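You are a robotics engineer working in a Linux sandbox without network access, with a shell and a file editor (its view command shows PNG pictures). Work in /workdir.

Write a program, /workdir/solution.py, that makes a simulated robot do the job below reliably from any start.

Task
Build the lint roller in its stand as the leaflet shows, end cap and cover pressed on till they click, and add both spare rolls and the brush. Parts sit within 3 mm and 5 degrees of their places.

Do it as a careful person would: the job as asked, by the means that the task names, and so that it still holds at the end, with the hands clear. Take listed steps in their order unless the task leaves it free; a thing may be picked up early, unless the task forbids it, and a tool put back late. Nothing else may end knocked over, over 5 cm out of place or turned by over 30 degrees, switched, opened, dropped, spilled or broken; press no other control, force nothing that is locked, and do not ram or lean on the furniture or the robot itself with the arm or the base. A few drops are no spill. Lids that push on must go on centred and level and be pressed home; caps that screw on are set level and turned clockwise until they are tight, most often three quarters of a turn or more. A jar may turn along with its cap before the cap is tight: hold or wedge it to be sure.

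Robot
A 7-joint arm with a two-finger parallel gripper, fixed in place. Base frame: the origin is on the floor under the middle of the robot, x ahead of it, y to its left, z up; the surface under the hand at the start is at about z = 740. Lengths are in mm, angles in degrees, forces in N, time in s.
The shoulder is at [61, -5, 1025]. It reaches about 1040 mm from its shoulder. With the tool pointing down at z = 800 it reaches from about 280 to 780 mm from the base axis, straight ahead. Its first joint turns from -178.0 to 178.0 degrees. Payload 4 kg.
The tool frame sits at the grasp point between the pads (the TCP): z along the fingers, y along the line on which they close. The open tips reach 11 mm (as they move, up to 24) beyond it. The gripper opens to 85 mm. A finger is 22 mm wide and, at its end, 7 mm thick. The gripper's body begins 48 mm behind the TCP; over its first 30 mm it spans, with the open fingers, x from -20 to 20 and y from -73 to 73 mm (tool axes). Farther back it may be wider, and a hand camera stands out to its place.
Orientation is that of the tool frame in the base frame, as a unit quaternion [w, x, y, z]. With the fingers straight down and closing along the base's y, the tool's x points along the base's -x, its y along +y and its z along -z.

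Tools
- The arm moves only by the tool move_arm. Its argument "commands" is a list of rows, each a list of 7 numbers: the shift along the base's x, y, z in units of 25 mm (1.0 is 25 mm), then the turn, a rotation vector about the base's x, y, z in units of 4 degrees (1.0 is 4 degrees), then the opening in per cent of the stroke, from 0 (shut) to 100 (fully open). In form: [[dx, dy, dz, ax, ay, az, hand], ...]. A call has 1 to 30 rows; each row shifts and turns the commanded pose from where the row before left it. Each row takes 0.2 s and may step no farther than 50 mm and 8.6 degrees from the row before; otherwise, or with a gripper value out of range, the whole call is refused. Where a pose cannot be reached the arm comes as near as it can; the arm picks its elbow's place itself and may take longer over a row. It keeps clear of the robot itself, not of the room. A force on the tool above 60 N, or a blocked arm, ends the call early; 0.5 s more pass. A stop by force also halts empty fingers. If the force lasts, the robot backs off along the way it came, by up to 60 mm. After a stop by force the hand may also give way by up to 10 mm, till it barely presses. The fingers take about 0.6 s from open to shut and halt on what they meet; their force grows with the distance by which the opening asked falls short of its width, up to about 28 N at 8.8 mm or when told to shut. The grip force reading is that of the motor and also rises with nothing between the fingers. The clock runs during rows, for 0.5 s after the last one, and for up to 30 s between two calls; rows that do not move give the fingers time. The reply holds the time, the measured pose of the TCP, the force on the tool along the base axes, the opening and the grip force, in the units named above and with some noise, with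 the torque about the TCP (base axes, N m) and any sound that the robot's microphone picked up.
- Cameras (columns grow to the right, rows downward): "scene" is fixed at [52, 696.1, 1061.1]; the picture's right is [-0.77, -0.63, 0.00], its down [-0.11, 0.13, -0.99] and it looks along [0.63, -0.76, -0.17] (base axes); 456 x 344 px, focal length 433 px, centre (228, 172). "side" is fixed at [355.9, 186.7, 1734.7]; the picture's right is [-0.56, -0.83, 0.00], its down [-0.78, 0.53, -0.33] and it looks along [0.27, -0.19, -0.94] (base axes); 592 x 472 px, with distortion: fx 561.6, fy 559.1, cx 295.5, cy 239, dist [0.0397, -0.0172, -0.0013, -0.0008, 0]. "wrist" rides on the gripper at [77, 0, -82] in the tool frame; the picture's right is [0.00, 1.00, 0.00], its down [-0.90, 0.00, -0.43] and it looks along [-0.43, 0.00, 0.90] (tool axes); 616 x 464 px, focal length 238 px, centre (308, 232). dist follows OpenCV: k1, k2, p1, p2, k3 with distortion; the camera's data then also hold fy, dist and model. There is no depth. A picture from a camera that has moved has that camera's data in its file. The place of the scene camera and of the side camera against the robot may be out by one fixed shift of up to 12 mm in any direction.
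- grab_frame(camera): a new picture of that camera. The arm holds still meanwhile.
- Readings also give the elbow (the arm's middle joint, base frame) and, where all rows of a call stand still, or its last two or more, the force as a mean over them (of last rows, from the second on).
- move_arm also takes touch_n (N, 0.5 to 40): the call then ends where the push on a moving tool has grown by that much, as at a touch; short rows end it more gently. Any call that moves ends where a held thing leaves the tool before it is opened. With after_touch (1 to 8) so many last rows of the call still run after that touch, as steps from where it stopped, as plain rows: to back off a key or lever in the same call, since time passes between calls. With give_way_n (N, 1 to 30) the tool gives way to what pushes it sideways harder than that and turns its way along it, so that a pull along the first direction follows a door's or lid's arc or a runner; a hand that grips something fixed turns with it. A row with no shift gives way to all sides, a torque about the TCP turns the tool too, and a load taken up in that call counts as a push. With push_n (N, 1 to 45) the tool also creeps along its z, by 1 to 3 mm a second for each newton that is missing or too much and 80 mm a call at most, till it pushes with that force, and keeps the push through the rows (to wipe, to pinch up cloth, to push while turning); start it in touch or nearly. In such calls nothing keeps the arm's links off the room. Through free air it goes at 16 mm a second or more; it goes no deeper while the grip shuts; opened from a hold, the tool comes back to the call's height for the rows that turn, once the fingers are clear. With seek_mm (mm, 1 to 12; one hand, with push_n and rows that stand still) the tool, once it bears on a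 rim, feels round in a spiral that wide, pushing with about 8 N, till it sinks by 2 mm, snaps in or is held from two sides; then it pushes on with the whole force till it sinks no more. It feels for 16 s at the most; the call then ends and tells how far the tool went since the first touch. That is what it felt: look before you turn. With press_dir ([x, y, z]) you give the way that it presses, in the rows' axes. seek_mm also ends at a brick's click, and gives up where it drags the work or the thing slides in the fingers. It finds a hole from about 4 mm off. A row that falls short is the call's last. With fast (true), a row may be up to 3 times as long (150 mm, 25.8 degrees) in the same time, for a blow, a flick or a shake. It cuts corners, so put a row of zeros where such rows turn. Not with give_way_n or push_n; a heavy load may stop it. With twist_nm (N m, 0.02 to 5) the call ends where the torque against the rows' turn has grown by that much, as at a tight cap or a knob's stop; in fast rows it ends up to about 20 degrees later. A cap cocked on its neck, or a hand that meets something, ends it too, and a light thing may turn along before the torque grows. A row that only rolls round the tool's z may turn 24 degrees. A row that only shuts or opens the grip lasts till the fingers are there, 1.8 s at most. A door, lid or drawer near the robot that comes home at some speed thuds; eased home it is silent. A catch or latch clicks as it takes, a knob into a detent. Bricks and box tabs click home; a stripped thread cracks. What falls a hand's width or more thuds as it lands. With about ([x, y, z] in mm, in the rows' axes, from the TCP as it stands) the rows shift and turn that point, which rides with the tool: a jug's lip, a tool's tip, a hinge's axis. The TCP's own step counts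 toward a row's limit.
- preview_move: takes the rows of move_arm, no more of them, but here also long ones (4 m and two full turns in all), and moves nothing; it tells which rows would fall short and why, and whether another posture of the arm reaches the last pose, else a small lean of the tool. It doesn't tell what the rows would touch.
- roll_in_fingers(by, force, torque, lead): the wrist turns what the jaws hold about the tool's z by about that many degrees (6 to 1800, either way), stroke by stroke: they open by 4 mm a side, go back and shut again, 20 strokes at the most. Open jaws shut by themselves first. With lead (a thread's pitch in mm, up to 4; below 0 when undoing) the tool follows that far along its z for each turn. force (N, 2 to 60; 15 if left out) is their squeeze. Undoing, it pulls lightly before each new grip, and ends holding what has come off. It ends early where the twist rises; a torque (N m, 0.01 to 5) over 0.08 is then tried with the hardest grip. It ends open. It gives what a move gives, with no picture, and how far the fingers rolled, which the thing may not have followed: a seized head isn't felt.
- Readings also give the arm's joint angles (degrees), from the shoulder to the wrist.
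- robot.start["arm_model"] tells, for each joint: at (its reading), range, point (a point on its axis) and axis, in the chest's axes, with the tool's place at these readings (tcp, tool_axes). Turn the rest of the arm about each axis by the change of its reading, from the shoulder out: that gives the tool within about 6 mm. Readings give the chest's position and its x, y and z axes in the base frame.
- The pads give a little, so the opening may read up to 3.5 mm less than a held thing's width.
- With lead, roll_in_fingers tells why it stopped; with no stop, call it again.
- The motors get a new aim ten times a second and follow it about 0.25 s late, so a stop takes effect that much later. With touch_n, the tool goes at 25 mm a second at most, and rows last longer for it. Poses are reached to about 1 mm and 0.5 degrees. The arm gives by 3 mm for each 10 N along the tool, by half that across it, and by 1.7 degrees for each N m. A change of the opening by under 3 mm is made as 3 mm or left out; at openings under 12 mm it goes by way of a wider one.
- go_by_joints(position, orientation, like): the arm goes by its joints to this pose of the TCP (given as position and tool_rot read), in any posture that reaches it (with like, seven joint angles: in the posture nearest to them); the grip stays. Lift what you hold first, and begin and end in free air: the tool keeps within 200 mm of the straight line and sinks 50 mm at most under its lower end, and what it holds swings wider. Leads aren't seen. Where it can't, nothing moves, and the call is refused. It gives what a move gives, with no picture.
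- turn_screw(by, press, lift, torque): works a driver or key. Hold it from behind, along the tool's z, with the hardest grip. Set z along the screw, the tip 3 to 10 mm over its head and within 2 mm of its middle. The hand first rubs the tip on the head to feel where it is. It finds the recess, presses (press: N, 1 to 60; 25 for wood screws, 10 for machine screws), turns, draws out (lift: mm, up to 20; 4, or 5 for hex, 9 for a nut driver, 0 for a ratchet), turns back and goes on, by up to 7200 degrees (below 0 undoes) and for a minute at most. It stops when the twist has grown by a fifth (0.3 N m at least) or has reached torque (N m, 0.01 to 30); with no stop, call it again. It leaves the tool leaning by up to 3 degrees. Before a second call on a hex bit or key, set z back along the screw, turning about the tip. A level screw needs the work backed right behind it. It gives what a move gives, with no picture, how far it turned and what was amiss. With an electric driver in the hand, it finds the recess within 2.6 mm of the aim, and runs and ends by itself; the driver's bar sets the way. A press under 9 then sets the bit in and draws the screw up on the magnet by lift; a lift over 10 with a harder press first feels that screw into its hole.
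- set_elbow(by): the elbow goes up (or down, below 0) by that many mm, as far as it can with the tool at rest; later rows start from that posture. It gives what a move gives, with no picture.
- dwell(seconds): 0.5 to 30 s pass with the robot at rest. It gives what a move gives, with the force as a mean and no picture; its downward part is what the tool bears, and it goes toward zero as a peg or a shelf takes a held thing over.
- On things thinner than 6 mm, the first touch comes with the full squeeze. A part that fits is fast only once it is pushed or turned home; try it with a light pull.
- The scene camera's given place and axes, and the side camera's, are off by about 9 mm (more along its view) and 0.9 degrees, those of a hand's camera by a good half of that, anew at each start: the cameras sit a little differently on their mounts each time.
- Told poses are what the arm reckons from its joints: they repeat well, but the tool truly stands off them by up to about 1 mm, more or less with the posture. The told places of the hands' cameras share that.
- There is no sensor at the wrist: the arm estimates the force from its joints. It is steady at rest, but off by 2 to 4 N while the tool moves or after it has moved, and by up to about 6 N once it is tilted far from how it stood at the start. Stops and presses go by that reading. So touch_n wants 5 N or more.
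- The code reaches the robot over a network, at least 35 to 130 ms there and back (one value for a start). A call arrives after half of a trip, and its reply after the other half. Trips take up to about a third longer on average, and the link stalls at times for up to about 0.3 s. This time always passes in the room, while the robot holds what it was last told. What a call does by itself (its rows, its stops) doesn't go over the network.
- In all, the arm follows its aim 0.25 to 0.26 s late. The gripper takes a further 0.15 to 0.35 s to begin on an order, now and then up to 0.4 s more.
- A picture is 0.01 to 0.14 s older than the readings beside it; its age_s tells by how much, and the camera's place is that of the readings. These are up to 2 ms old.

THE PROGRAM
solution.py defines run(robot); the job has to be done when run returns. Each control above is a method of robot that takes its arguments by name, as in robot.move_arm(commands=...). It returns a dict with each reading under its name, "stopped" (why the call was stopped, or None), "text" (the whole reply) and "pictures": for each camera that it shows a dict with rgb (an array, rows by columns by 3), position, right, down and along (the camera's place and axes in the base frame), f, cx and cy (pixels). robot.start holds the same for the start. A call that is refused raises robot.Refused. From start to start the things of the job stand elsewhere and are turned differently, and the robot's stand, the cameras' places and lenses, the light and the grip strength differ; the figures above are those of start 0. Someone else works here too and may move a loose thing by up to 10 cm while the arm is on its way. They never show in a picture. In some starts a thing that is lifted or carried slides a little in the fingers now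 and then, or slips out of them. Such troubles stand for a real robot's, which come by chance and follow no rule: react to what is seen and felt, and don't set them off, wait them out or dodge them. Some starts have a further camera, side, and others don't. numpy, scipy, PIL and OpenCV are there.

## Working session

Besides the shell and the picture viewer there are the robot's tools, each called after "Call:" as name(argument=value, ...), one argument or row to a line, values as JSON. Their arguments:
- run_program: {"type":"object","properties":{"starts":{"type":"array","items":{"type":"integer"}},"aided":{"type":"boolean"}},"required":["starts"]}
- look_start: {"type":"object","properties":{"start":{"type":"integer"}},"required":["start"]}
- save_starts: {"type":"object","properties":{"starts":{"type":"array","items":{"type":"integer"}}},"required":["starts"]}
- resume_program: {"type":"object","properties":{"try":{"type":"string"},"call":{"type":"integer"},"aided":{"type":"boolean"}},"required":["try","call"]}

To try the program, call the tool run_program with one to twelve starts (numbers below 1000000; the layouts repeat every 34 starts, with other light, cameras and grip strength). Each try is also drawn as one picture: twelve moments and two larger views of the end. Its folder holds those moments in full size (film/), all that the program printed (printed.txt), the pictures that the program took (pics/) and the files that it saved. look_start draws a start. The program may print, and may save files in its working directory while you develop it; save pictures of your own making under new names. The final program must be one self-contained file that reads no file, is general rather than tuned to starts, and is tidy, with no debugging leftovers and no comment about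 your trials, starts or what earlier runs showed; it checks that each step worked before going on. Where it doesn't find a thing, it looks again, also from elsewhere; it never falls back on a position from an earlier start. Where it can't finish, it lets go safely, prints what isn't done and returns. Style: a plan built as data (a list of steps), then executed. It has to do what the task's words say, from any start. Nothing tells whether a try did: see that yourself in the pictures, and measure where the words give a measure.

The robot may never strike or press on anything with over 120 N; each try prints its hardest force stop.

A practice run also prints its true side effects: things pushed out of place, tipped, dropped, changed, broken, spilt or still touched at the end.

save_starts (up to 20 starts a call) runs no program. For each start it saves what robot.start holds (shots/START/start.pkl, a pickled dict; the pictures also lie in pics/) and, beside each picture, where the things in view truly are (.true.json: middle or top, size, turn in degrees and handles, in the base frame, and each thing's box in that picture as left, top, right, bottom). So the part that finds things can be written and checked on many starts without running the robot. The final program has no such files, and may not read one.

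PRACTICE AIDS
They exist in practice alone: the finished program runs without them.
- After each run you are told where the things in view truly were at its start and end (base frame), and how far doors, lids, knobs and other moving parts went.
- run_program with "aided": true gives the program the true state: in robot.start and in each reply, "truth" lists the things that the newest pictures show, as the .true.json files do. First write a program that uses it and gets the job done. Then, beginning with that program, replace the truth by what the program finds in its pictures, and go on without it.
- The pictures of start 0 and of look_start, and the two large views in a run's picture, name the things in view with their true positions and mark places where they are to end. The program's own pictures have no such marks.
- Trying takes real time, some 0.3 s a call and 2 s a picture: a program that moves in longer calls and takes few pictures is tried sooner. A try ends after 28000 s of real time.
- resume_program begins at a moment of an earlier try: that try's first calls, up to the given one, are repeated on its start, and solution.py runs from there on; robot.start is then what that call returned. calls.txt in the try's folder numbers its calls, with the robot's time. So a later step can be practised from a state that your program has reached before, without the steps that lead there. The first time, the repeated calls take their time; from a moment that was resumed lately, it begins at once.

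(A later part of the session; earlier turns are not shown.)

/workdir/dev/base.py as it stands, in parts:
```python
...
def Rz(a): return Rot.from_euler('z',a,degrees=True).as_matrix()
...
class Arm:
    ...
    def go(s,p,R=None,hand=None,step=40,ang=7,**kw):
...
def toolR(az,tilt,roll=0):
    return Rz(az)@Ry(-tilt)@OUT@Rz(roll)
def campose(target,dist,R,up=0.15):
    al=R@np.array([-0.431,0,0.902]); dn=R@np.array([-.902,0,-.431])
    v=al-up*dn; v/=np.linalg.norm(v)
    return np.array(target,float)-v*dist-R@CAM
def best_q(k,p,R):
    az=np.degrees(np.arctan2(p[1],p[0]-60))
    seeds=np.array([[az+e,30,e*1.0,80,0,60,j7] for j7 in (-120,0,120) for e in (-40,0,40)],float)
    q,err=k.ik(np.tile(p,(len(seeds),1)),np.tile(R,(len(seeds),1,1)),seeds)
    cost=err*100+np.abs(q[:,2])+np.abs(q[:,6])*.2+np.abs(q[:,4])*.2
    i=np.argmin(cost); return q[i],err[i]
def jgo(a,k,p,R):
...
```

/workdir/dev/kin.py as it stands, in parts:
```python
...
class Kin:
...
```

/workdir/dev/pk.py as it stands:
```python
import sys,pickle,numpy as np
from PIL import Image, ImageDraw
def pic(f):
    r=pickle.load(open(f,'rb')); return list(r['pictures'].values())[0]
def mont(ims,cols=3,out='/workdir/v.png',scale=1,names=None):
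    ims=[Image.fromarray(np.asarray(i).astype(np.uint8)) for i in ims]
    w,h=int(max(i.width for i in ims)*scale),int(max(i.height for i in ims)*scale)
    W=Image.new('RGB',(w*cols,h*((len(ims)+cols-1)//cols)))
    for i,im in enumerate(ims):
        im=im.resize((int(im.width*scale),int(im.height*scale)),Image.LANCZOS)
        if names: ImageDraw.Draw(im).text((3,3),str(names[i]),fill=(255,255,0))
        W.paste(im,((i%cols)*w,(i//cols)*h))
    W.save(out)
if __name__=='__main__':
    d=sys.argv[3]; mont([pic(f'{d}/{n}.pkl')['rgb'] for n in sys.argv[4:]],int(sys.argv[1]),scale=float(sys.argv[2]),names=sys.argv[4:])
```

View /workdir/v1.png

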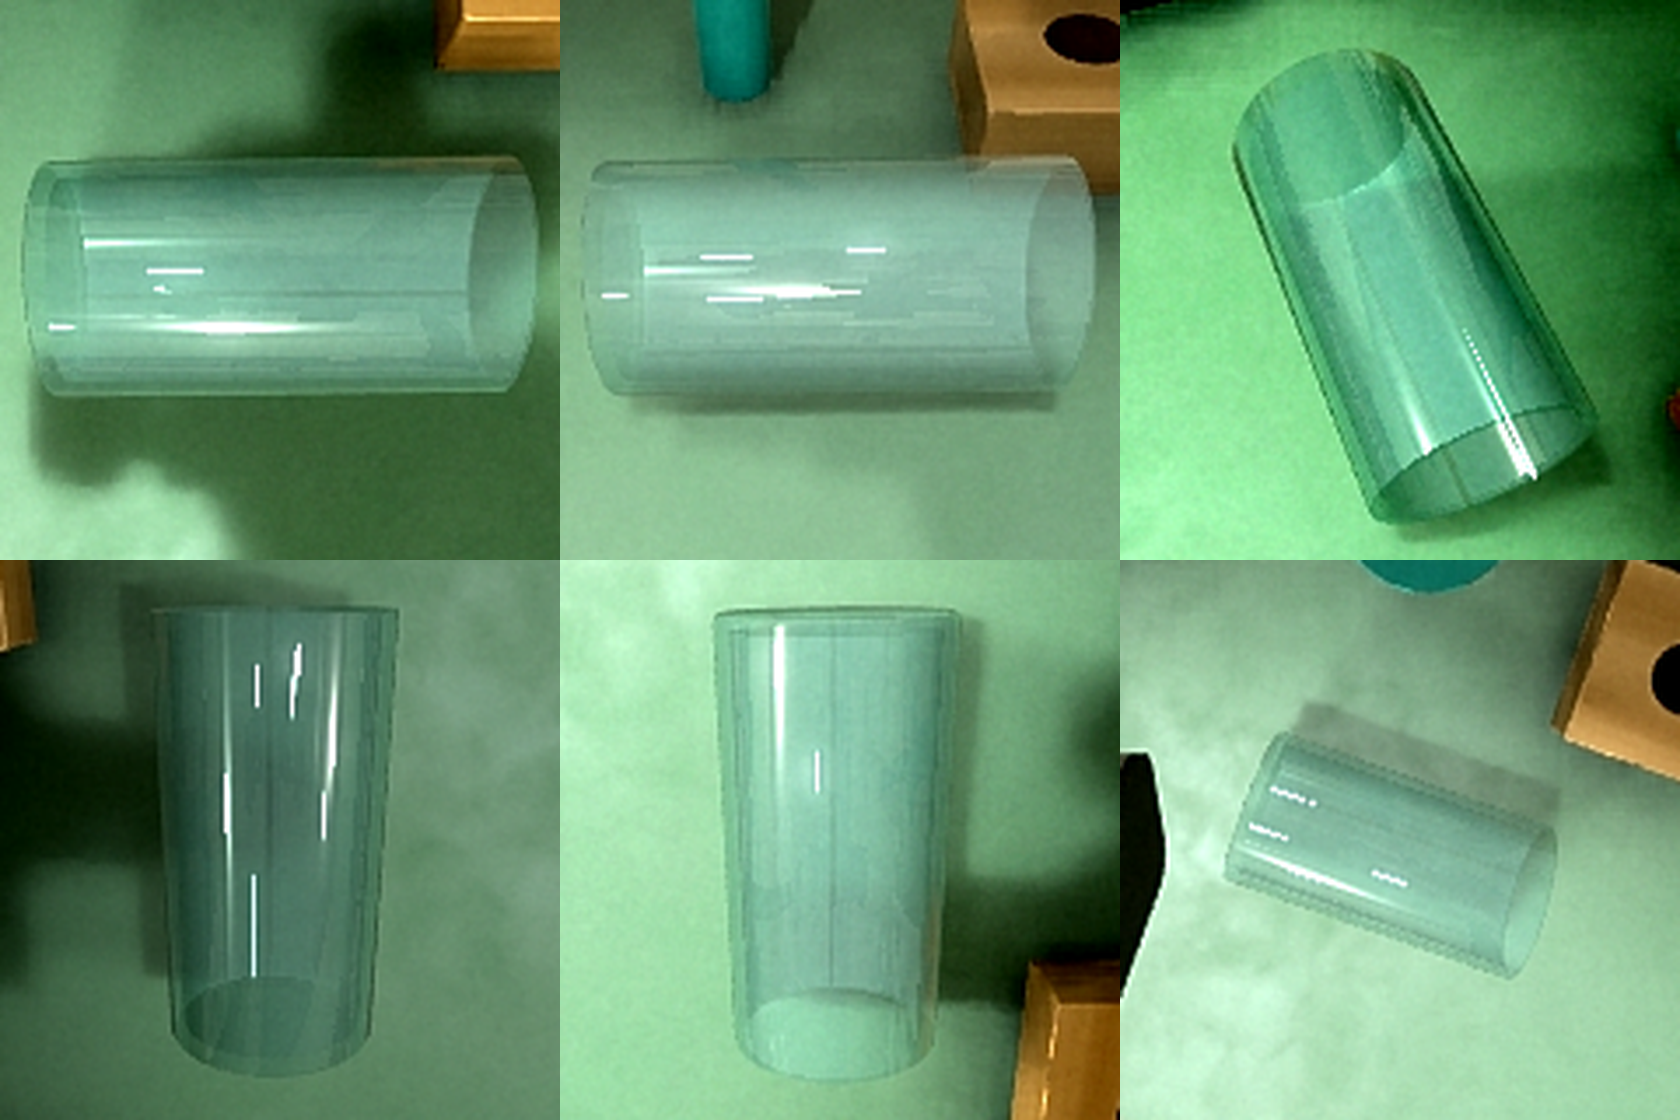

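View /workdir/v.png

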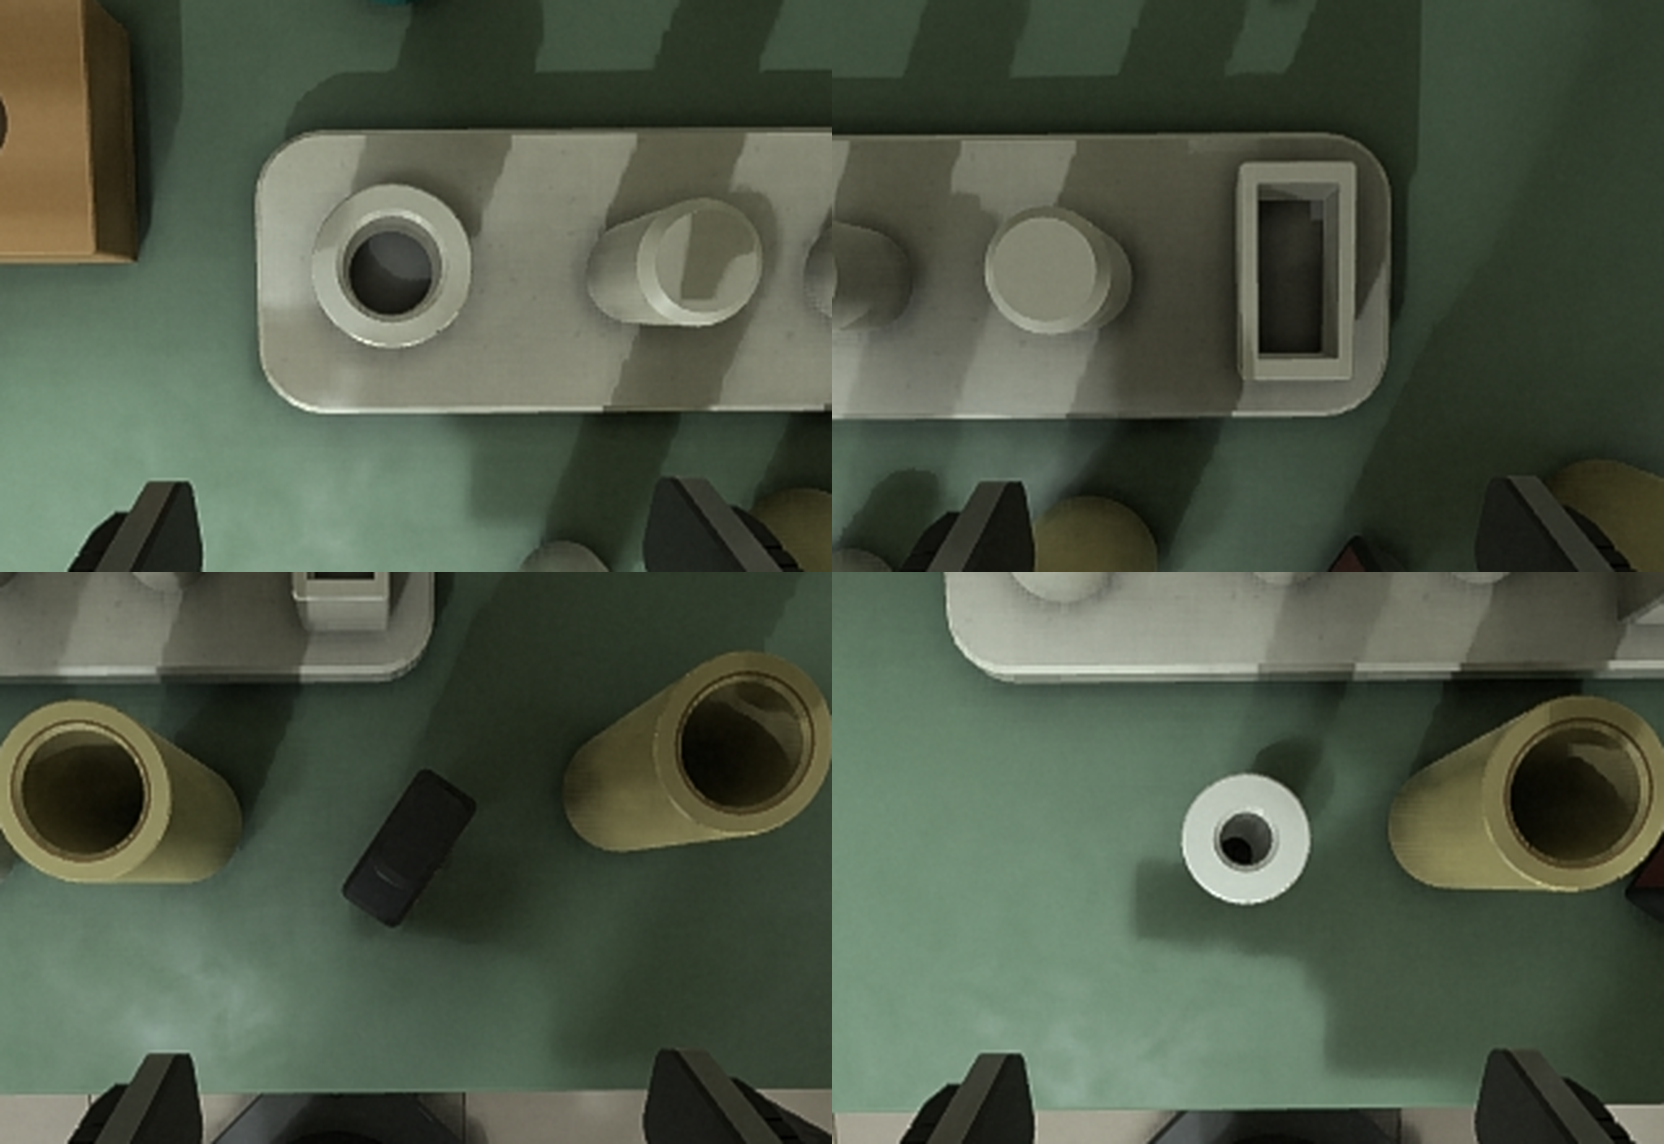

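```bash
cd /workdir; df -h . | tail -1; rm -f runs/00[34]*/*.pkl; cat dev/kin.py dev/base.py | sed 's/^        print(.go.*$/        pass/; s/^    print(.jgo.*$//' > solution.py; cat >> solution.py <<'E'
def run(robot):
    a=Arm(robot); k=Kin(robot.start); data=[]; truth={}
    def note(r):
        for t in r.get('truth',[]): truth[(t['name'],tuple(np.round(np.array(t['centre'])/20)))]=t
    note(robot.start)
    def snap(name):
        r=robot.grab_frame(camera='wrist'); note(r); p=dict(r['pictures']['wrist']); p['rgb']=cv2.imencode('.png',p['rgb'])[1]
        data.append(dict(name=name,pic=p,state={x:y for x,y in a.last.items() if x not in('truth','pictures','text')},truth=r['truth']))
    def view(name,az,r,z,tilt,roll=0,hand=None):
        R=toolR(az,tilt,roll); p=np.array([60,0,0])+Rz(az)@[r,0,z]
        if hand is not None and hand!=a.hand: a.go(a.p,hand=hand)
        if jgo(a,k,p,R): snap(name)
    a.go([a.p[0],a.p[1],1120])
    az0=np.degrees(np.arctan2(a.p[1],a.p[0]-60))
    view('over',az0,430,1250,40)
    main=[t for t in truth.values() if t['name'] in('sticky roll','spool','roller handle','end cap','roller cover','clothes brush')]
    azs=[np.degrees(np.arctan2(t['centre'][1],t['centre'][0]-60)) for t in main]; az=(max(azs)+min(azs))/2
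    for i,d in enumerate((-39,-13,13,39)): view(f'in{i}',az+d,420,1050,30,hand=100 if i<2 else 0)
    for i,(d,roll) in enumerate(((32,80),(16,0),(0,0),(-16,0),(-32,-80))): view(f'out{i}',az+d,640 if roll==0 else 600,1060,20 if roll==0 else 0,roll,hand=100 if i!=2 else 50)
    def close(name,t,d,azm,tilt,roll=0,zmin=930):
        R=toolR(azm,tilt,roll); p=campose(t,d,R)
        if p[2]<zmin: p=campose(t,d+(zmin-p[2])*1.05,R)
        if np.hypot(p[0]-60,p[1])>700: return
        if best_q(k,p,R)[1]>1: return
        if jgo(a,k,[p[0],p[1],1040],R):
            if jgo(a,k,p,R): snap(name)
            jgo(a,k,[p[0],p[1],1040],R)
    for t in list(truth.values()):
        c=np.array(t['centre']); azm=np.degrees(np.arctan2(c[1],c[0]-60)); far=np.hypot(c[0]-60,c[1])>700
        if t['name']=='roller cover':
            close('cover0',c,200,azm,40 if far else 25,zmin=950)
            close('cover1',c,200,azm,45 if far else 0,zmin=950)
        if t['name'] in('clothes brush','end cap'): close(t['name'],c,200,azm,40 if far else 15,zmin=950)
    pickle.dump(dict(views=data,truth=list(truth.values()),start={x:y for x,y in robot.start.items() if x!='pictures'}),open('data.pkl','wb'))
    print(len(data))
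E
```

```text
/dev/vda        252G  1.6G   80G   2% /
```

Call:
run_program(
  starts=[0,1,2,3,4,5,6,7,8,9,10,11],
  aided=true,
)

```text
start 0: the program ran to its end; ended at 70 s after 41 calls; force stops 0; side effects: none; picture: runs/006_start0/film.png
truly, at the start (base frame, mm): roller stand middle [687.0, -50.0, 767.0], turned -80.0 degrees; roller handle middle [661.0, 377.0, 825.0], turned -159.0 degrees; spool middle [567.0, 105.0, 781.0], turned 145.0 degrees; sticky roll middle [571.0, -231.0, 780.0], turned -100.0 degrees; sticky roll middle [591.0, -309.0, 780.0], turned 3.0 degrees; sticky roll middle [576.0, 14.0, 780.0], turned -81.0 degrees; clothes brush middle [566.0, -166.0, 795.0], turned 100.0 degrees; end cap middle [794.0, 70.0, 748.0], turned -30.0 degrees; roller cover middle [642.0, 215.0, 767.0], turned 102.0 degrees
truly, at the end (base frame, mm): roller stand middle [687.0, -50.0, 767.0], turned -80.0 degrees; roller handle middle [661.0, 377.0, 825.0], turned -159.0 degrees; spool middle [567.0, 105.0, 781.0], turned 145.0 degrees; sticky roll middle [571.0, -231.0, 780.0], turned -100.0 degrees; sticky roll middle [591.0, -309.0, 780.0], turned 3.0 degrees; sticky roll middle [576.0, 14.0, 780.0], turned -81.0 degrees; clothes brush middle [566.0, -166.0, 795.0], turned 100.0 degrees; end cap middle [794.0, 70.0, 748.0], turned -30.0 degrees; roller cover middle [642.0, 215.0, 767.0], turned 102.0 degrees; handle block middle [740.0, 200.0, 755.0], turned -90.0 degrees; airer post middle [750.0, 445.0, 847.0], turned -90.0 degrees; sock peg middle [633.0, 453.0, 779.0], turned -90.0 degrees; sock peg middle [577.0, 453.0, 779.0], turned -90.0 degrees; post block middle [750.0, 445.0, 760.0], turned -90.0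 degrees; sock peg middle [633.0, 505.0, 779.0], turned -90.0 degrees; sock peg middle [577.0, 505.0, 779.0], turned -90.0 degrees
14

start 1: the program ran to its end; ended at 71 s after 41 calls; force stops 0; side effects: none; picture: runs/006_start1/film.png
truly, at the start (base frame, mm): roller stand middle [586.0, -28.0, 767.0], turned -87.0 degrees; roller handle middle [693.0, 89.0, 825.0], turned -161.0 degrees; spool middle [548.0, 171.0, 781.0], turned -19.0 degrees; sticky roll middle [537.0, -308.0, 780.0], turned -126.0 degrees; sticky roll middle [687.0, -56.0, 780.0], turned 11.0 degrees; sticky roll middle [727.0, -203.0, 780.0], turned 162.0 degrees; clothes brush middle [619.0, -283.0, 795.0], turned -165.0 degrees; end cap middle [748.0, 285.0, 748.0], turned 10.0 degrees; roller cover middle [576.0, 329.0, 767.0], turned 29.0 degrees; leaflet middle [881.0, -9.0, 873.0], turned -92.0 degrees; handle block middle [690.0, 200.0, 755.0], turned -90.0 degrees
truly, at the end (base frame, mm): roller stand middle [586.0, -28.0, 767.0], turned -87.0 degrees; roller handle middle [693.0, 89.0, 825.0], turned -161.0 degrees; spool middle [548.0, 171.0, 781.0], turned -19.0 degrees; sticky roll middle [537.0, -308.0, 780.0], turned -126.0 degrees; sticky roll middle [687.0, -56.0, 780.0], turned 11.0 degrees; sticky roll middle [727.0, -203.0, 780.0], turned 162.0 degrees; clothes brush middle [619.0, -283.0, 795.0], turned -165.0 degrees; end cap middle [748.0, 285.0, 748.0], turned 10.0 degrees; roller cover middle [576.0, 329.0, 767.0], turned 29.0 degrees; airer post middle [700.0, 445.0, 847.0], turned -90.0 degrees; sock peg middle [583.0, 453.0, 779.0], turned -90.0 degrees; sock peg middle [527.0, 453.0, 779.0], turned -90.0 degrees;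 sock peg middle [583.0, 505.0, 779.0], turned -90.0 degrees; sock peg middle [527.0, 505.0, 779.0], turned -90.0 degrees; post block middle [700.0, 445.0, 760.0], turned -90.0 degrees; peg block middle [555.0, 505.0, 758.0], turned -90.0 degrees
14

start 2: the program ran to its end; ended at 74 s after 41 calls; force stops 0; side effects: none; picture: runs/006_start2/film.png
truly, at the start (base frame, mm): roller stand middle [645.0, -13.0, 767.0], turned -88.0 degrees; roller handle middle [545.0, 102.0, 825.0], turned 9.0 degrees; spool middle [549.0, 180.0, 781.0], turned -173.0 degrees; sticky roll middle [542.0, 5.0, 780.0], turned -29.0 degrees; sticky roll middle [532.0, -96.0, 780.0], turned 54.0 degrees; sticky roll middle [664.0, -231.0, 780.0], turned 58.0 degrees; clothes brush middle [501.0, -203.0, 795.0], turned -71.0 degrees; end cap middle [741.0, 60.0, 748.0], turned 26.0 degrees; roller cover middle [751.0, 313.0, 767.0], turned -138.0 degrees; sock peg middle [527.0, 453.0, 779.0], turned -90.0 degrees; sock peg middle [527.0, 505.0, 779.0], turned -90.0 degrees; sock peg middle [583.0, 453.0, 779.0], turned -90.0 degrees; sock peg middle [583.0, 505.0, 779.0], turned -90.0 degrees; sock peg middle [527.0, 557.0, 779.0], turned -90.0 degrees; peg block middle [555.0, 505.0, 758.0], turned -90.0 degrees; sock peg middle [583.0, 557.0, 779.0], turned -90.0 degrees
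truly, at the end (base frame, mm): roller stand middle [645.0, -13.0, 767.0], turned -88.0 degrees; roller handle middle [545.0, 102.0, 825.0], turned 9.0 degrees; spool middle [549.0, 180.0, 781.0], turned -173.0 degrees; sticky roll middle [542.0, 5.0, 780.0], turned -29.0 degrees; sticky roll middle [532.0, -96.0, 780.0], turned 54.0 degrees; sticky roll middle [664.0, -231.0, 780.0], turned 58.0 degrees; clothes brush middle [501.0, -203.0, 795.0], turned -71.0 degrees; end cap middle [741.0, 60.0, 748.0], turned 26.0 degrees; roller cover middle [751.0, 313.0, 767.0], turned -138.0 degrees; airer post middle [700.0, 445.0, 847.0], turned -90.0 degrees; handle block middle [690.0, 200.0, 755.0], turned -90.0 degrees; sock peg middle [583.0, 453.0, 779.0], turned -90.0 degrees; sock peg middle [527.0, 453.0, 779.0], turned -90.0 degrees; post block middle [700.0, 445.0, 760.0], turned -90.0 degrees; sock peg middle [583.0, 505.0, 779.0], turned -90.0 degrees; sock peg middle [527.0, 505.0, 779.0], turned -90.0 degrees
14

start 3: the program ran to its end; ended at 67 s after 41 calls; force stops 0; side effects: none; picture: runs/006_start3/film.png
truly, at the start (base frame, mm): roller stand middle [708.0, -211.0, 767.0], turned -99.0 degrees; roller handle middle [651.0, 92.0, 825.0], turned 57.0 degrees; spool middle [565.0, 31.0, 781.0], turned 109.0 degrees; sticky roll middle [530.0, -126.0, 780.0], turned -169.0 degrees; sticky roll middle [636.0, -398.0, 780.0], turned -7.0 degrees; sticky roll middle [600.0, -150.0, 780.0], turned 169.0 degrees; clothes brush middle [601.0, -238.0, 795.0], turned -53.0 degrees; end cap middle [626.0, -12.0, 748.0], turned 81.0 degrees; roller cover middle [738.0, 201.0, 767.0], turned 162.0 degrees
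truly, at the end (base frame, mm): roller stand middle [708.0, -211.0, 767.0], turned -99.0 degrees; roller handle middle [651.0, 92.0, 825.0], turned 57.0 degrees; spool middle [565.0, 31.0, 781.0], turned 109.0 degrees; sticky roll middle [530.0, -126.0, 780.0], turned -169.0 degrees; sticky roll middle [636.0, -398.0, 780.0], turned -7.0 degrees; sticky roll middle [600.0, -150.0, 780.0], turned 169.0 degrees; clothes brush middle [601.0, -238.0, 795.0], turned -53.0 degrees; end cap middle [626.0, -12.0, 748.0], turned 81.0 degrees; roller cover middle [738.0, 201.0, 767.0], turned 162.0 degrees; sock peg middle [577.0, 303.0, 779.0], turned -90.0 degrees; airer post middle [750.0, 295.0, 847.0], turned -90.0 degrees; sock peg middle [633.0, 303.0, 779.0], turned -90.0 degrees; sock peg middle [577.0, 355.0, 779.0], turned -90.0 degrees; sock peg middle [633.0, 355.0, 779.0], turned -90.0 degrees; handle block middle [740.0, 50.0, 755.0], turned -90.0 degrees; peg block middle [605.0, 355.0, 758.0], turned -90.0 degrees
14

start 4: the program ran to its end; ended at 71 s after 41 calls; force stops 0; side effects: none; picture: runs/006_start4/film.png
truly, at the start (base frame, mm): roller stand middle [650.0, -60.0, 767.0], turned -90.0 degrees; roller handle middle [533.0, -126.0, 825.0], turned -155.0 degrees; spool middle [600.0, 134.0, 781.0], turned -105.0 degrees; sticky roll middle [553.0, -342.0, 780.0], turned 9.0 degrees; sticky roll middle [746.0, -150.0, 780.0], turned 101.0 degrees; sticky roll middle [752.0, -84.0, 780.0], turned 87.0 degrees; clothes brush middle [677.0, -264.0, 795.0], turned -104.0 degrees; end cap middle [569.0, -260.0, 748.0], turned -118.0 degrees; roller cover middle [555.0, 208.0, 767.0], turned 0.0 degrees
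truly, at the end (base frame, mm): roller stand middle [650.0, -60.0, 767.0], turned -90.0 degrees; roller handle middle [533.0, -126.0, 825.0], turned -155.0 degrees; spool middle [600.0, 134.0, 781.0], turned -105.0 degrees; sticky roll middle [553.0, -342.0, 780.0], turned 9.0 degrees; sticky roll middle [746.0, -150.0, 780.0], turned 101.0 degrees; sticky roll middle [752.0, -84.0, 780.0], turned 87.0 degrees; clothes brush middle [677.0, -264.0, 795.0], turned -104.0 degrees; end cap middle [569.0, -260.0, 748.0], turned -118.0 degrees; roller cover middle [555.0, 208.0, 767.0], turned 0.0 degrees; airer post middle [700.0, 395.0, 847.0], turned -90.0 degrees; handle block middle [690.0, 150.0, 755.0], turned -90.0 degrees; sock peg middle [583.0, 403.0, 779.0], turned -90.0 degrees; sock peg middle [527.0, 403.0, 779.0], turned -90.0 degrees; sock peg middle [583.0, 455.0, 779.0], turned -90.0 degrees; sock peg middle [527.0, 455.0, 779.0], turned -90.0 degrees; post block middle [700.0, 395.0, 760.0], turned -90.0 degrees
14

start 5: the program ran to its end; ended at 67 s after 41 calls; force stops 0; side effects: none; picture: runs/006_start5/film.png
truly, at the start (base frame, mm): roller stand middle [758.0, -36.0, 767.0], turned -91.0 degrees; roller handle middle [856.0, 306.0, 825.0], turned 102.0 degrees; spool middle [667.0, 348.0, 781.0], turned -180.0 degrees; sticky roll middle [848.0, -48.0, 780.0], turned 8.0 degrees; sticky roll middle [632.0, -125.0, 780.0], turned -74.0 degrees; sticky roll middle [813.0, -254.0, 780.0], turned 52.0 degrees; clothes brush middle [585.0, -38.0, 795.0], turned -57.0 degrees; end cap middle [704.0, 212.0, 748.0], turned -2.0 degrees; roller cover middle [626.0, 129.0, 767.0], turned 158.0 degrees
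truly, at the end (base frame, mm): roller stand middle [758.0, -36.0, 767.0], turned -91.0 degrees; roller handle middle [856.0, 306.0, 825.0], turned 102.0 degrees; spool middle [667.0, 348.0, 781.0], turned -180.0 degrees; sticky roll middle [848.0, -48.0, 780.0], turned 8.0 degrees; sticky roll middle [632.0, -125.0, 780.0], turned -74.0 degrees; sticky roll middle [813.0, -254.0, 780.0], turned 52.0 degrees; clothes brush middle [585.0, -38.0, 795.0], turned -57.0 degrees; end cap middle [704.0, 212.0, 748.0], turned -2.0 degrees; roller cover middle [626.0, 129.0, 767.0], turned 158.0 degrees; handle block middle [790.0, 200.0, 755.0], turned -90.0 degrees; sock peg middle [627.0, 453.0, 779.0], turned -90.0 degrees; sock peg middle [683.0, 453.0, 779.0], turned -90.0 degrees; airer post middle [800.0, 445.0, 847.0], turned -90.0 degrees
14

start 6: the program ran to its end; ended at 63 s after 37 calls; force stops 0; side effects: none; picture: runs/006_start6/film.png
truly, at the start (base frame, mm): roller stand middle [629.0, -51.0, 767.0], turned 172.0 degrees; roller handle middle [589.0, 74.0, 825.0], turned -150.0 degrees; spool middle [553.0, 265.0, 781.0], turned 134.0 degrees; sticky roll middle [605.0, -251.0, 780.0], turned -122.0 degrees; sticky roll middle [739.0, -181.0, 780.0], turned -176.0 degrees; sticky roll middle [524.0, -285.0, 780.0], turned 129.0 degrees; clothes brush middle [558.0, -178.0, 795.0], turned 58.0 degrees; end cap middle [699.0, 61.0, 748.0], turned 101.0 degrees; roller cover middle [654.0, 341.0, 767.0], turned 49.0 degrees
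truly, at the end (base frame, mm): roller stand middle [629.0, -51.0, 767.0], turned 172.0 degrees; roller handle middle [589.0, 74.0, 825.0], turned -150.0 degrees; spool middle [553.0, 265.0, 781.0], turned 134.0 degrees; sticky roll middle [605.0, -251.0, 780.0], turned -122.0 degrees; sticky roll middle [739.0, -181.0, 780.0], turned -176.0 degrees; sticky roll middle [524.0, -285.0, 780.0], turned 129.0 degrees; clothes brush middle [558.0, -178.0, 795.0], turned 58.0 degrees; end cap middle [699.0, 61.0, 748.0], turned 101.0 degrees; roller cover middle [654.0, 341.0, 767.0], turned 49.0 degrees; airer post middle [700.0, 445.0, 847.0], turned -90.0 degrees; sock peg middle [583.0, 453.0, 779.0], turned -90.0 degrees; sock peg middle [527.0, 453.0, 779.0], turned -90.0 degrees; handle block middle [690.0, 200.0, 755.0], turned -90.0 degrees; sock peg middle [583.0, 505.0, 779.0], turned -90.0 degrees; sock peg middle [527.0, 505.0, 779.0], turned -90.0 degrees; post block middle [700.0, 445.0, 760.0], turned -90.0 degrees
unreachable [np.float64(657.6041699140985), np.float64(343.0690605062418), 1040] 143.24013431928805
13

start 7: the program ran to its end; ended at 70 s after 41 calls; force stops 0; side effects: none; picture: runs/006_start7/film.png
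truly, at the start (base frame, mm): roller stand middle [650.0, 40.0, 767.0], turned -90.0 degrees; roller handle middle [513.0, 38.0, 825.0], turned -20.0 degrees; spool middle [607.0, 273.0, 781.0], turned -60.0 degrees; sticky roll middle [546.0, -49.0, 780.0], turned 37.0 degrees; sticky roll middle [850.0, -159.0, 780.0], turned 100.0 degrees; sticky roll middle [731.0, -148.0, 780.0], turned -153.0 degrees; clothes brush middle [604.0, -258.0, 795.0], turned -65.0 degrees; end cap middle [551.0, 120.0, 748.0], turned -52.0 degrees; roller cover middle [674.0, 358.0, 767.0], turned -10.0 degrees; handle block middle [690.0, 250.0, 755.0], turned -90.0 degrees
truly, at the end (base frame, mm): roller stand middle [650.0, 40.0, 767.0], turned -90.0 degrees; roller handle middle [513.0, 38.0, 825.0], turned -20.0 degrees; spool middle [607.0, 273.0, 781.0], turned -60.0 degrees; sticky roll middle [546.0, -49.0, 780.0], turned 37.0 degrees; sticky roll middle [850.0, -159.0, 780.0], turned 100.0 degrees; sticky roll middle [731.0, -148.0, 780.0], turned -153.0 degrees; clothes brush middle [604.0, -258.0, 795.0], turned -65.0 degrees; end cap middle [551.0, 120.0, 748.0], turned -52.0 degrees; roller cover middle [674.0, 358.0, 767.0], turned -10.0 degrees; handle block middle [690.0, 250.0, 755.0], turned -90.0 degrees; airer post middle [700.0, 495.0, 847.0], turned -90.0 degrees; sock peg middle [527.0, 503.0, 779.0], turned -90.0 degrees; sock peg middle [583.0, 503.0, 779.0], turned -90.0 degrees; sock peg middle [527.0, 555.0, 779.0], turned -90.0 degrees; sock peg middle [583.0, 555.0, 779.0], turned -90.0 degrees; post block middle [700.0, 495.0, 760.0], turned -90.0 degrees
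14

start 8: the program ran to its end; ended at 61 s after 40 calls; force stops 0; side effects: none; picture: runs/006_start8/film.png
truly, at the start (base frame, mm): roller stand middle [460.0, 370.0, 767.0], turned -43.0 degrees; roller handle middle [234.0, 587.0, 825.0], turned 94.0 degrees; spool middle [279.0, 337.0, 781.0], turned -29.0 degrees; sticky roll middle [409.0, 276.0, 780.0], turned 22.0 degrees; sticky roll middle [694.0, 235.0, 780.0], turned -159.0 degrees; sticky roll middle [621.0, 202.0, 780.0], turned 52.0 degrees; clothes brush middle [577.0, 401.0, 795.0], turned 4.0 degrees; end cap middle [471.0, 510.0, 748.0], turned -84.0 degrees; roller cover middle [377.0, 714.0, 767.0], turned -76.0 degrees; sock peg middle [52.0, 622.0, 779.0], turned -45.0 degrees; sock peg middle [16.0, 659.0, 779.0], turned -45.0 degrees; sock peg middle [92.0, 662.0, 779.0], turned -45.0 degrees; sock peg middle [55.0, 699.0, 779.0], turned -45.0 degrees; sock peg middle [-21.0, 696.0, 779.0], turned -45.0 degrees
truly, at the end (base frame, mm): roller stand middle [460.0, 370.0, 767.0], turned -43.0 degrees; roller handle middle [234.0, 587.0, 825.0], turned 94.0 degrees; spool middle [279.0, 337.0, 781.0], turned -29.0 degrees; sticky roll middle [409.0, 276.0, 780.0], turned 22.0 degrees; sticky roll middle [694.0, 235.0, 780.0], turned -159.0 degrees; sticky roll middle [621.0, 202.0, 780.0], turned 52.0 degrees; clothes brush middle [577.0, 401.0, 795.0], turned 4.0 degrees; end cap middle [471.0, 510.0, 748.0], turned -84.0 degrees; roller cover middle [377.0, 714.0, 767.0], turned -76.0 degrees; handle block middle [346.0, 559.0, 755.0], turned -45.0 degrees; airer post middle [180.0, 739.0, 847.0], turned -45.0 degrees; sock peg middle [92.0,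 662.0, 779.0], turned -45.0 degrees; post block middle [180.0, 739.0, 760.0], turned -45.0 degrees; sock peg middle [52.0, 622.0, 779.0], turned -45.0 degrees; sock peg middle [55.0, 699.0, 779.0], turned -45.0 degrees; leaflet middle [640.0, 545.0, 873.0], turned -45.0 degrees
refused it found no way there; nothing moved
13

start 9: the program ran to its end; ended at 69 s after 41 calls; force stops 0; side effects: none; picture: runs/006_start9/film.png
truly, at the start (base frame, mm): roller stand middle [650.0, 40.0, 767.0], turned -90.0 degrees; roller handle middle [714.0, 358.0, 825.0], turned 11.0 degrees; spool middle [547.0, 79.0, 781.0], turned -20.0 degrees; sticky roll middle [557.0, 0.0, 780.0], turned 50.0 degrees; sticky roll middle [568.0, -168.0, 780.0], turned -80.0 degrees; sticky roll middle [681.0, -253.0, 780.0], turned -92.0 degrees; clothes brush middle [544.0, -84.0, 795.0], turned 56.0 degrees; end cap middle [752.0, 133.0, 748.0], turned 93.0 degrees; roller cover middle [595.0, 330.0, 767.0], turned 90.0 degrees; handle block middle [690.0, 250.0, 755.0], turned -90.0 degrees; leaflet middle [892.0, 40.0, 873.0], turned -91.0 degrees
truly, at the end (base frame, mm): roller stand middle [650.0, 40.0, 767.0], turned -90.0 degrees; roller handle middle [714.0, 358.0, 825.0], turned 11.0 degrees; spool middle [547.0, 79.0, 781.0], turned -20.0 degrees; sticky roll middle [557.0, 0.0, 780.0], turned 50.0 degrees; sticky roll middle [568.0, -168.0, 780.0], turned -80.0 degrees; sticky roll middle [681.0, -253.0, 780.0], turned -92.0 degrees; clothes brush middle [544.0, -84.0, 795.0], turned 56.0 degrees; end cap middle [752.0, 133.0, 748.0], turned 93.0 degrees; roller cover middle [595.0, 330.0, 767.0], turned 90.0 degrees; airer post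 middle [700.0, 495.0, 847.0], turned -90.0 degrees; sock peg middle [583.0, 503.0, 779.0], turned -90.0 degrees; handle block middle [690.0, 250.0, 755.0], turned -90.0 degrees; sock peg middle [527.0, 503.0, 779.0], turned -90.0 degrees; sock peg middle [583.0, 555.0, 779.0], turned -90.0 degrees; post block middle [700.0, 495.0, 760.0], turned -90.0 degrees; sock peg middle [527.0, 555.0, 779.0], turned -90.0 degrees
14

start 10: the program ran to its end; ended at 66 s after 41 calls; force stops 0; side effects: none; picture: runs/006_start10/film.png
truly, at the start (base frame, mm): roller stand middle [697.0, -103.0, 767.0], turned -87.0 degrees; roller handle middle [598.0, 252.0, 825.0], turned 101.0 degrees; spool middle [796.0, 59.0, 781.0], turned -35.0 degrees; sticky roll middle [566.0, -57.0, 780.0], turned -103.0 degrees; sticky roll middle [577.0, -330.0, 780.0], turned 154.0 degrees; sticky roll middle [796.0, -102.0, 780.0], turned -136.0 degrees; clothes brush middle [580.0, -123.0, 795.0], turned 132.0 degrees; end cap middle [541.0, 42.0, 748.0], turned 8.0 degrees; roller cover middle [708.0, 277.0, 767.0], turned -179.0 degrees
truly, at the end (base frame, mm): roller stand middle [697.0, -103.0, 767.0], turned -87.0 degrees; roller handle middle [598.0, 252.0, 825.0], turned 101.0 degrees; spool middle [796.0, 59.0, 781.0], turned -35.0 degrees; sticky roll middle [566.0, -57.0, 780.0], turned -103.0 degrees; sticky roll middle [577.0, -330.0, 780.0], turned 154.0 degrees; sticky roll middle [796.0, -102.0, 780.0], turned -136.0 degrees; clothes brush middle [580.0, -123.0, 795.0], turned 132.0 degrees; end cap middle [541.0, 42.0, 748.0], turned 8.0 degrees; roller cover middle [708.0, 277.0, 767.0], turned -179.0 degrees; sock peg middle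 [577.0, 403.0, 779.0], turned -90.0 degrees; sock peg middle [633.0, 403.0, 779.0], turned -90.0 degrees; airer post middle [750.0, 395.0, 847.0], turned -90.0 degrees; handle block middle [740.0, 150.0, 755.0], turned -90.0 degrees; sock peg middle [577.0, 455.0, 779.0], turned -90.0 degrees; sock peg middle [633.0, 455.0, 779.0], turned -90.0 degrees; peg block middle [605.0, 455.0, 758.0], turned -90.0 degrees
14

start 11: the program ran to its end; ended at 72 s after 41 calls; force stops 0; side effects: none; picture: runs/006_start11/film.png
truly, at the start (base frame, mm): roller stand middle [663.0, 8.0, 767.0], turned -98.0 degrees; roller handle middle [533.0, -107.0, 825.0], turned 38.0 degrees; spool middle [519.0, -19.0, 781.0], turned -148.0 degrees; sticky roll middle [541.0, -250.0, 780.0], turned 98.0 degrees; sticky roll middle [829.0, -288.0, 780.0], turned 130.0 degrees; sticky roll middle [679.0, -282.0, 780.0], turned -6.0 degrees; clothes brush middle [710.0, -199.0, 795.0], turned -118.0 degrees; end cap middle [536.0, 201.0, 748.0], turned 56.0 degrees; roller cover middle [632.0, 315.0, 767.0], turned -27.0 degrees; handle block middle [690.0, 200.0, 755.0], turned -90.0 degrees; sock peg middle [527.0, 453.0, 779.0], turned -90.0 degrees; sock peg middle [583.0, 453.0, 779.0], turned -90.0 degrees; airer post middle [700.0, 445.0, 847.0], turned -90.0 degrees; leaflet middle [861.0, -8.0, 873.0], turned -89.0 degrees; sock peg middle [527.0, 505.0, 779.0], turned -90.0 degrees; post block middle [700.0, 445.0, 760.0], turned -90.0 degrees
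truly, at the end (base frame, mm): roller stand middle [663.0, 8.0, 767.0], turned -98.0 degrees; roller handle middle [533.0, -107.0, 825.0], turned 38.0 degrees; spool middle [519.0, -19.0, 781.0], turned -148.0 degrees; sticky roll middle [541.0, -250.0, 780.0], turned 98.0 degrees; sticky roll middle [829.0, -288.0, 780.0], turned 130.0 degrees; sticky roll middle [679.0, -282.0, 780.0], turned -6.0 degrees; clothes brush middle [710.0, -199.0, 795.0], turned -118.0 degrees; end cap middle [536.0, 201.0, 748.0], turned 56.0 degrees; roller cover middle [632.0, 315.0, 767.0], turned -27.0 degrees; airer post middle [700.0, 445.0, 847.0], turned -90.0 degrees; sock peg middle [583.0, 453.0, 779.0], turned -90.0 degrees; sock peg middle [527.0, 453.0, 779.0], turned -90.0 degrees; handle block middle [690.0, 200.0, 755.0], turned -90.0 degrees; post block middle [700.0, 445.0, 760.0], turned -90.0 degrees; sock peg middle [583.0, 505.0, 779.0], turned -90.0 degrees; sock peg middle [527.0, 505.0, 779.0], turned -90.0 degrees
14
```

```bash
cd /workdir
cat > dev/data.py <<'E'
import pickle,cv2,numpy as np,glob
def load(s,run=None):
    f=sorted(glob.glob(f'/workdir/runs/{run or "*"}_start{s}/data.pkl'))[0]
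    d=pickle.load(open(f,'rb'))
    for v in d['views']: v['pic']['rgb']=cv2.imdecode(v['pic']['rgb'],1)
    return d
E
python3 - <<'E'
import sys; sys.path.insert(0,'dev')
from pk import *; from data import *
d=load(5); mont([v['pic']['rgb'] for v in d['views']][:12],4,scale=.75,names=[v['name'] for v in d['views']])
print([v['name'] for v in load(8)['views']])
mont([load(s)['views'][2]['pic']['rgb'] for s in range(12)],4,scale=.75,out='v1.png')
E
```

```text
['in0', 'in1', 'in2', 'in3', 'out0', 'out1', 'out2', 'out3', 'out4', 'clothes brush', 'end cap', 'cover0', 'cover1']
```

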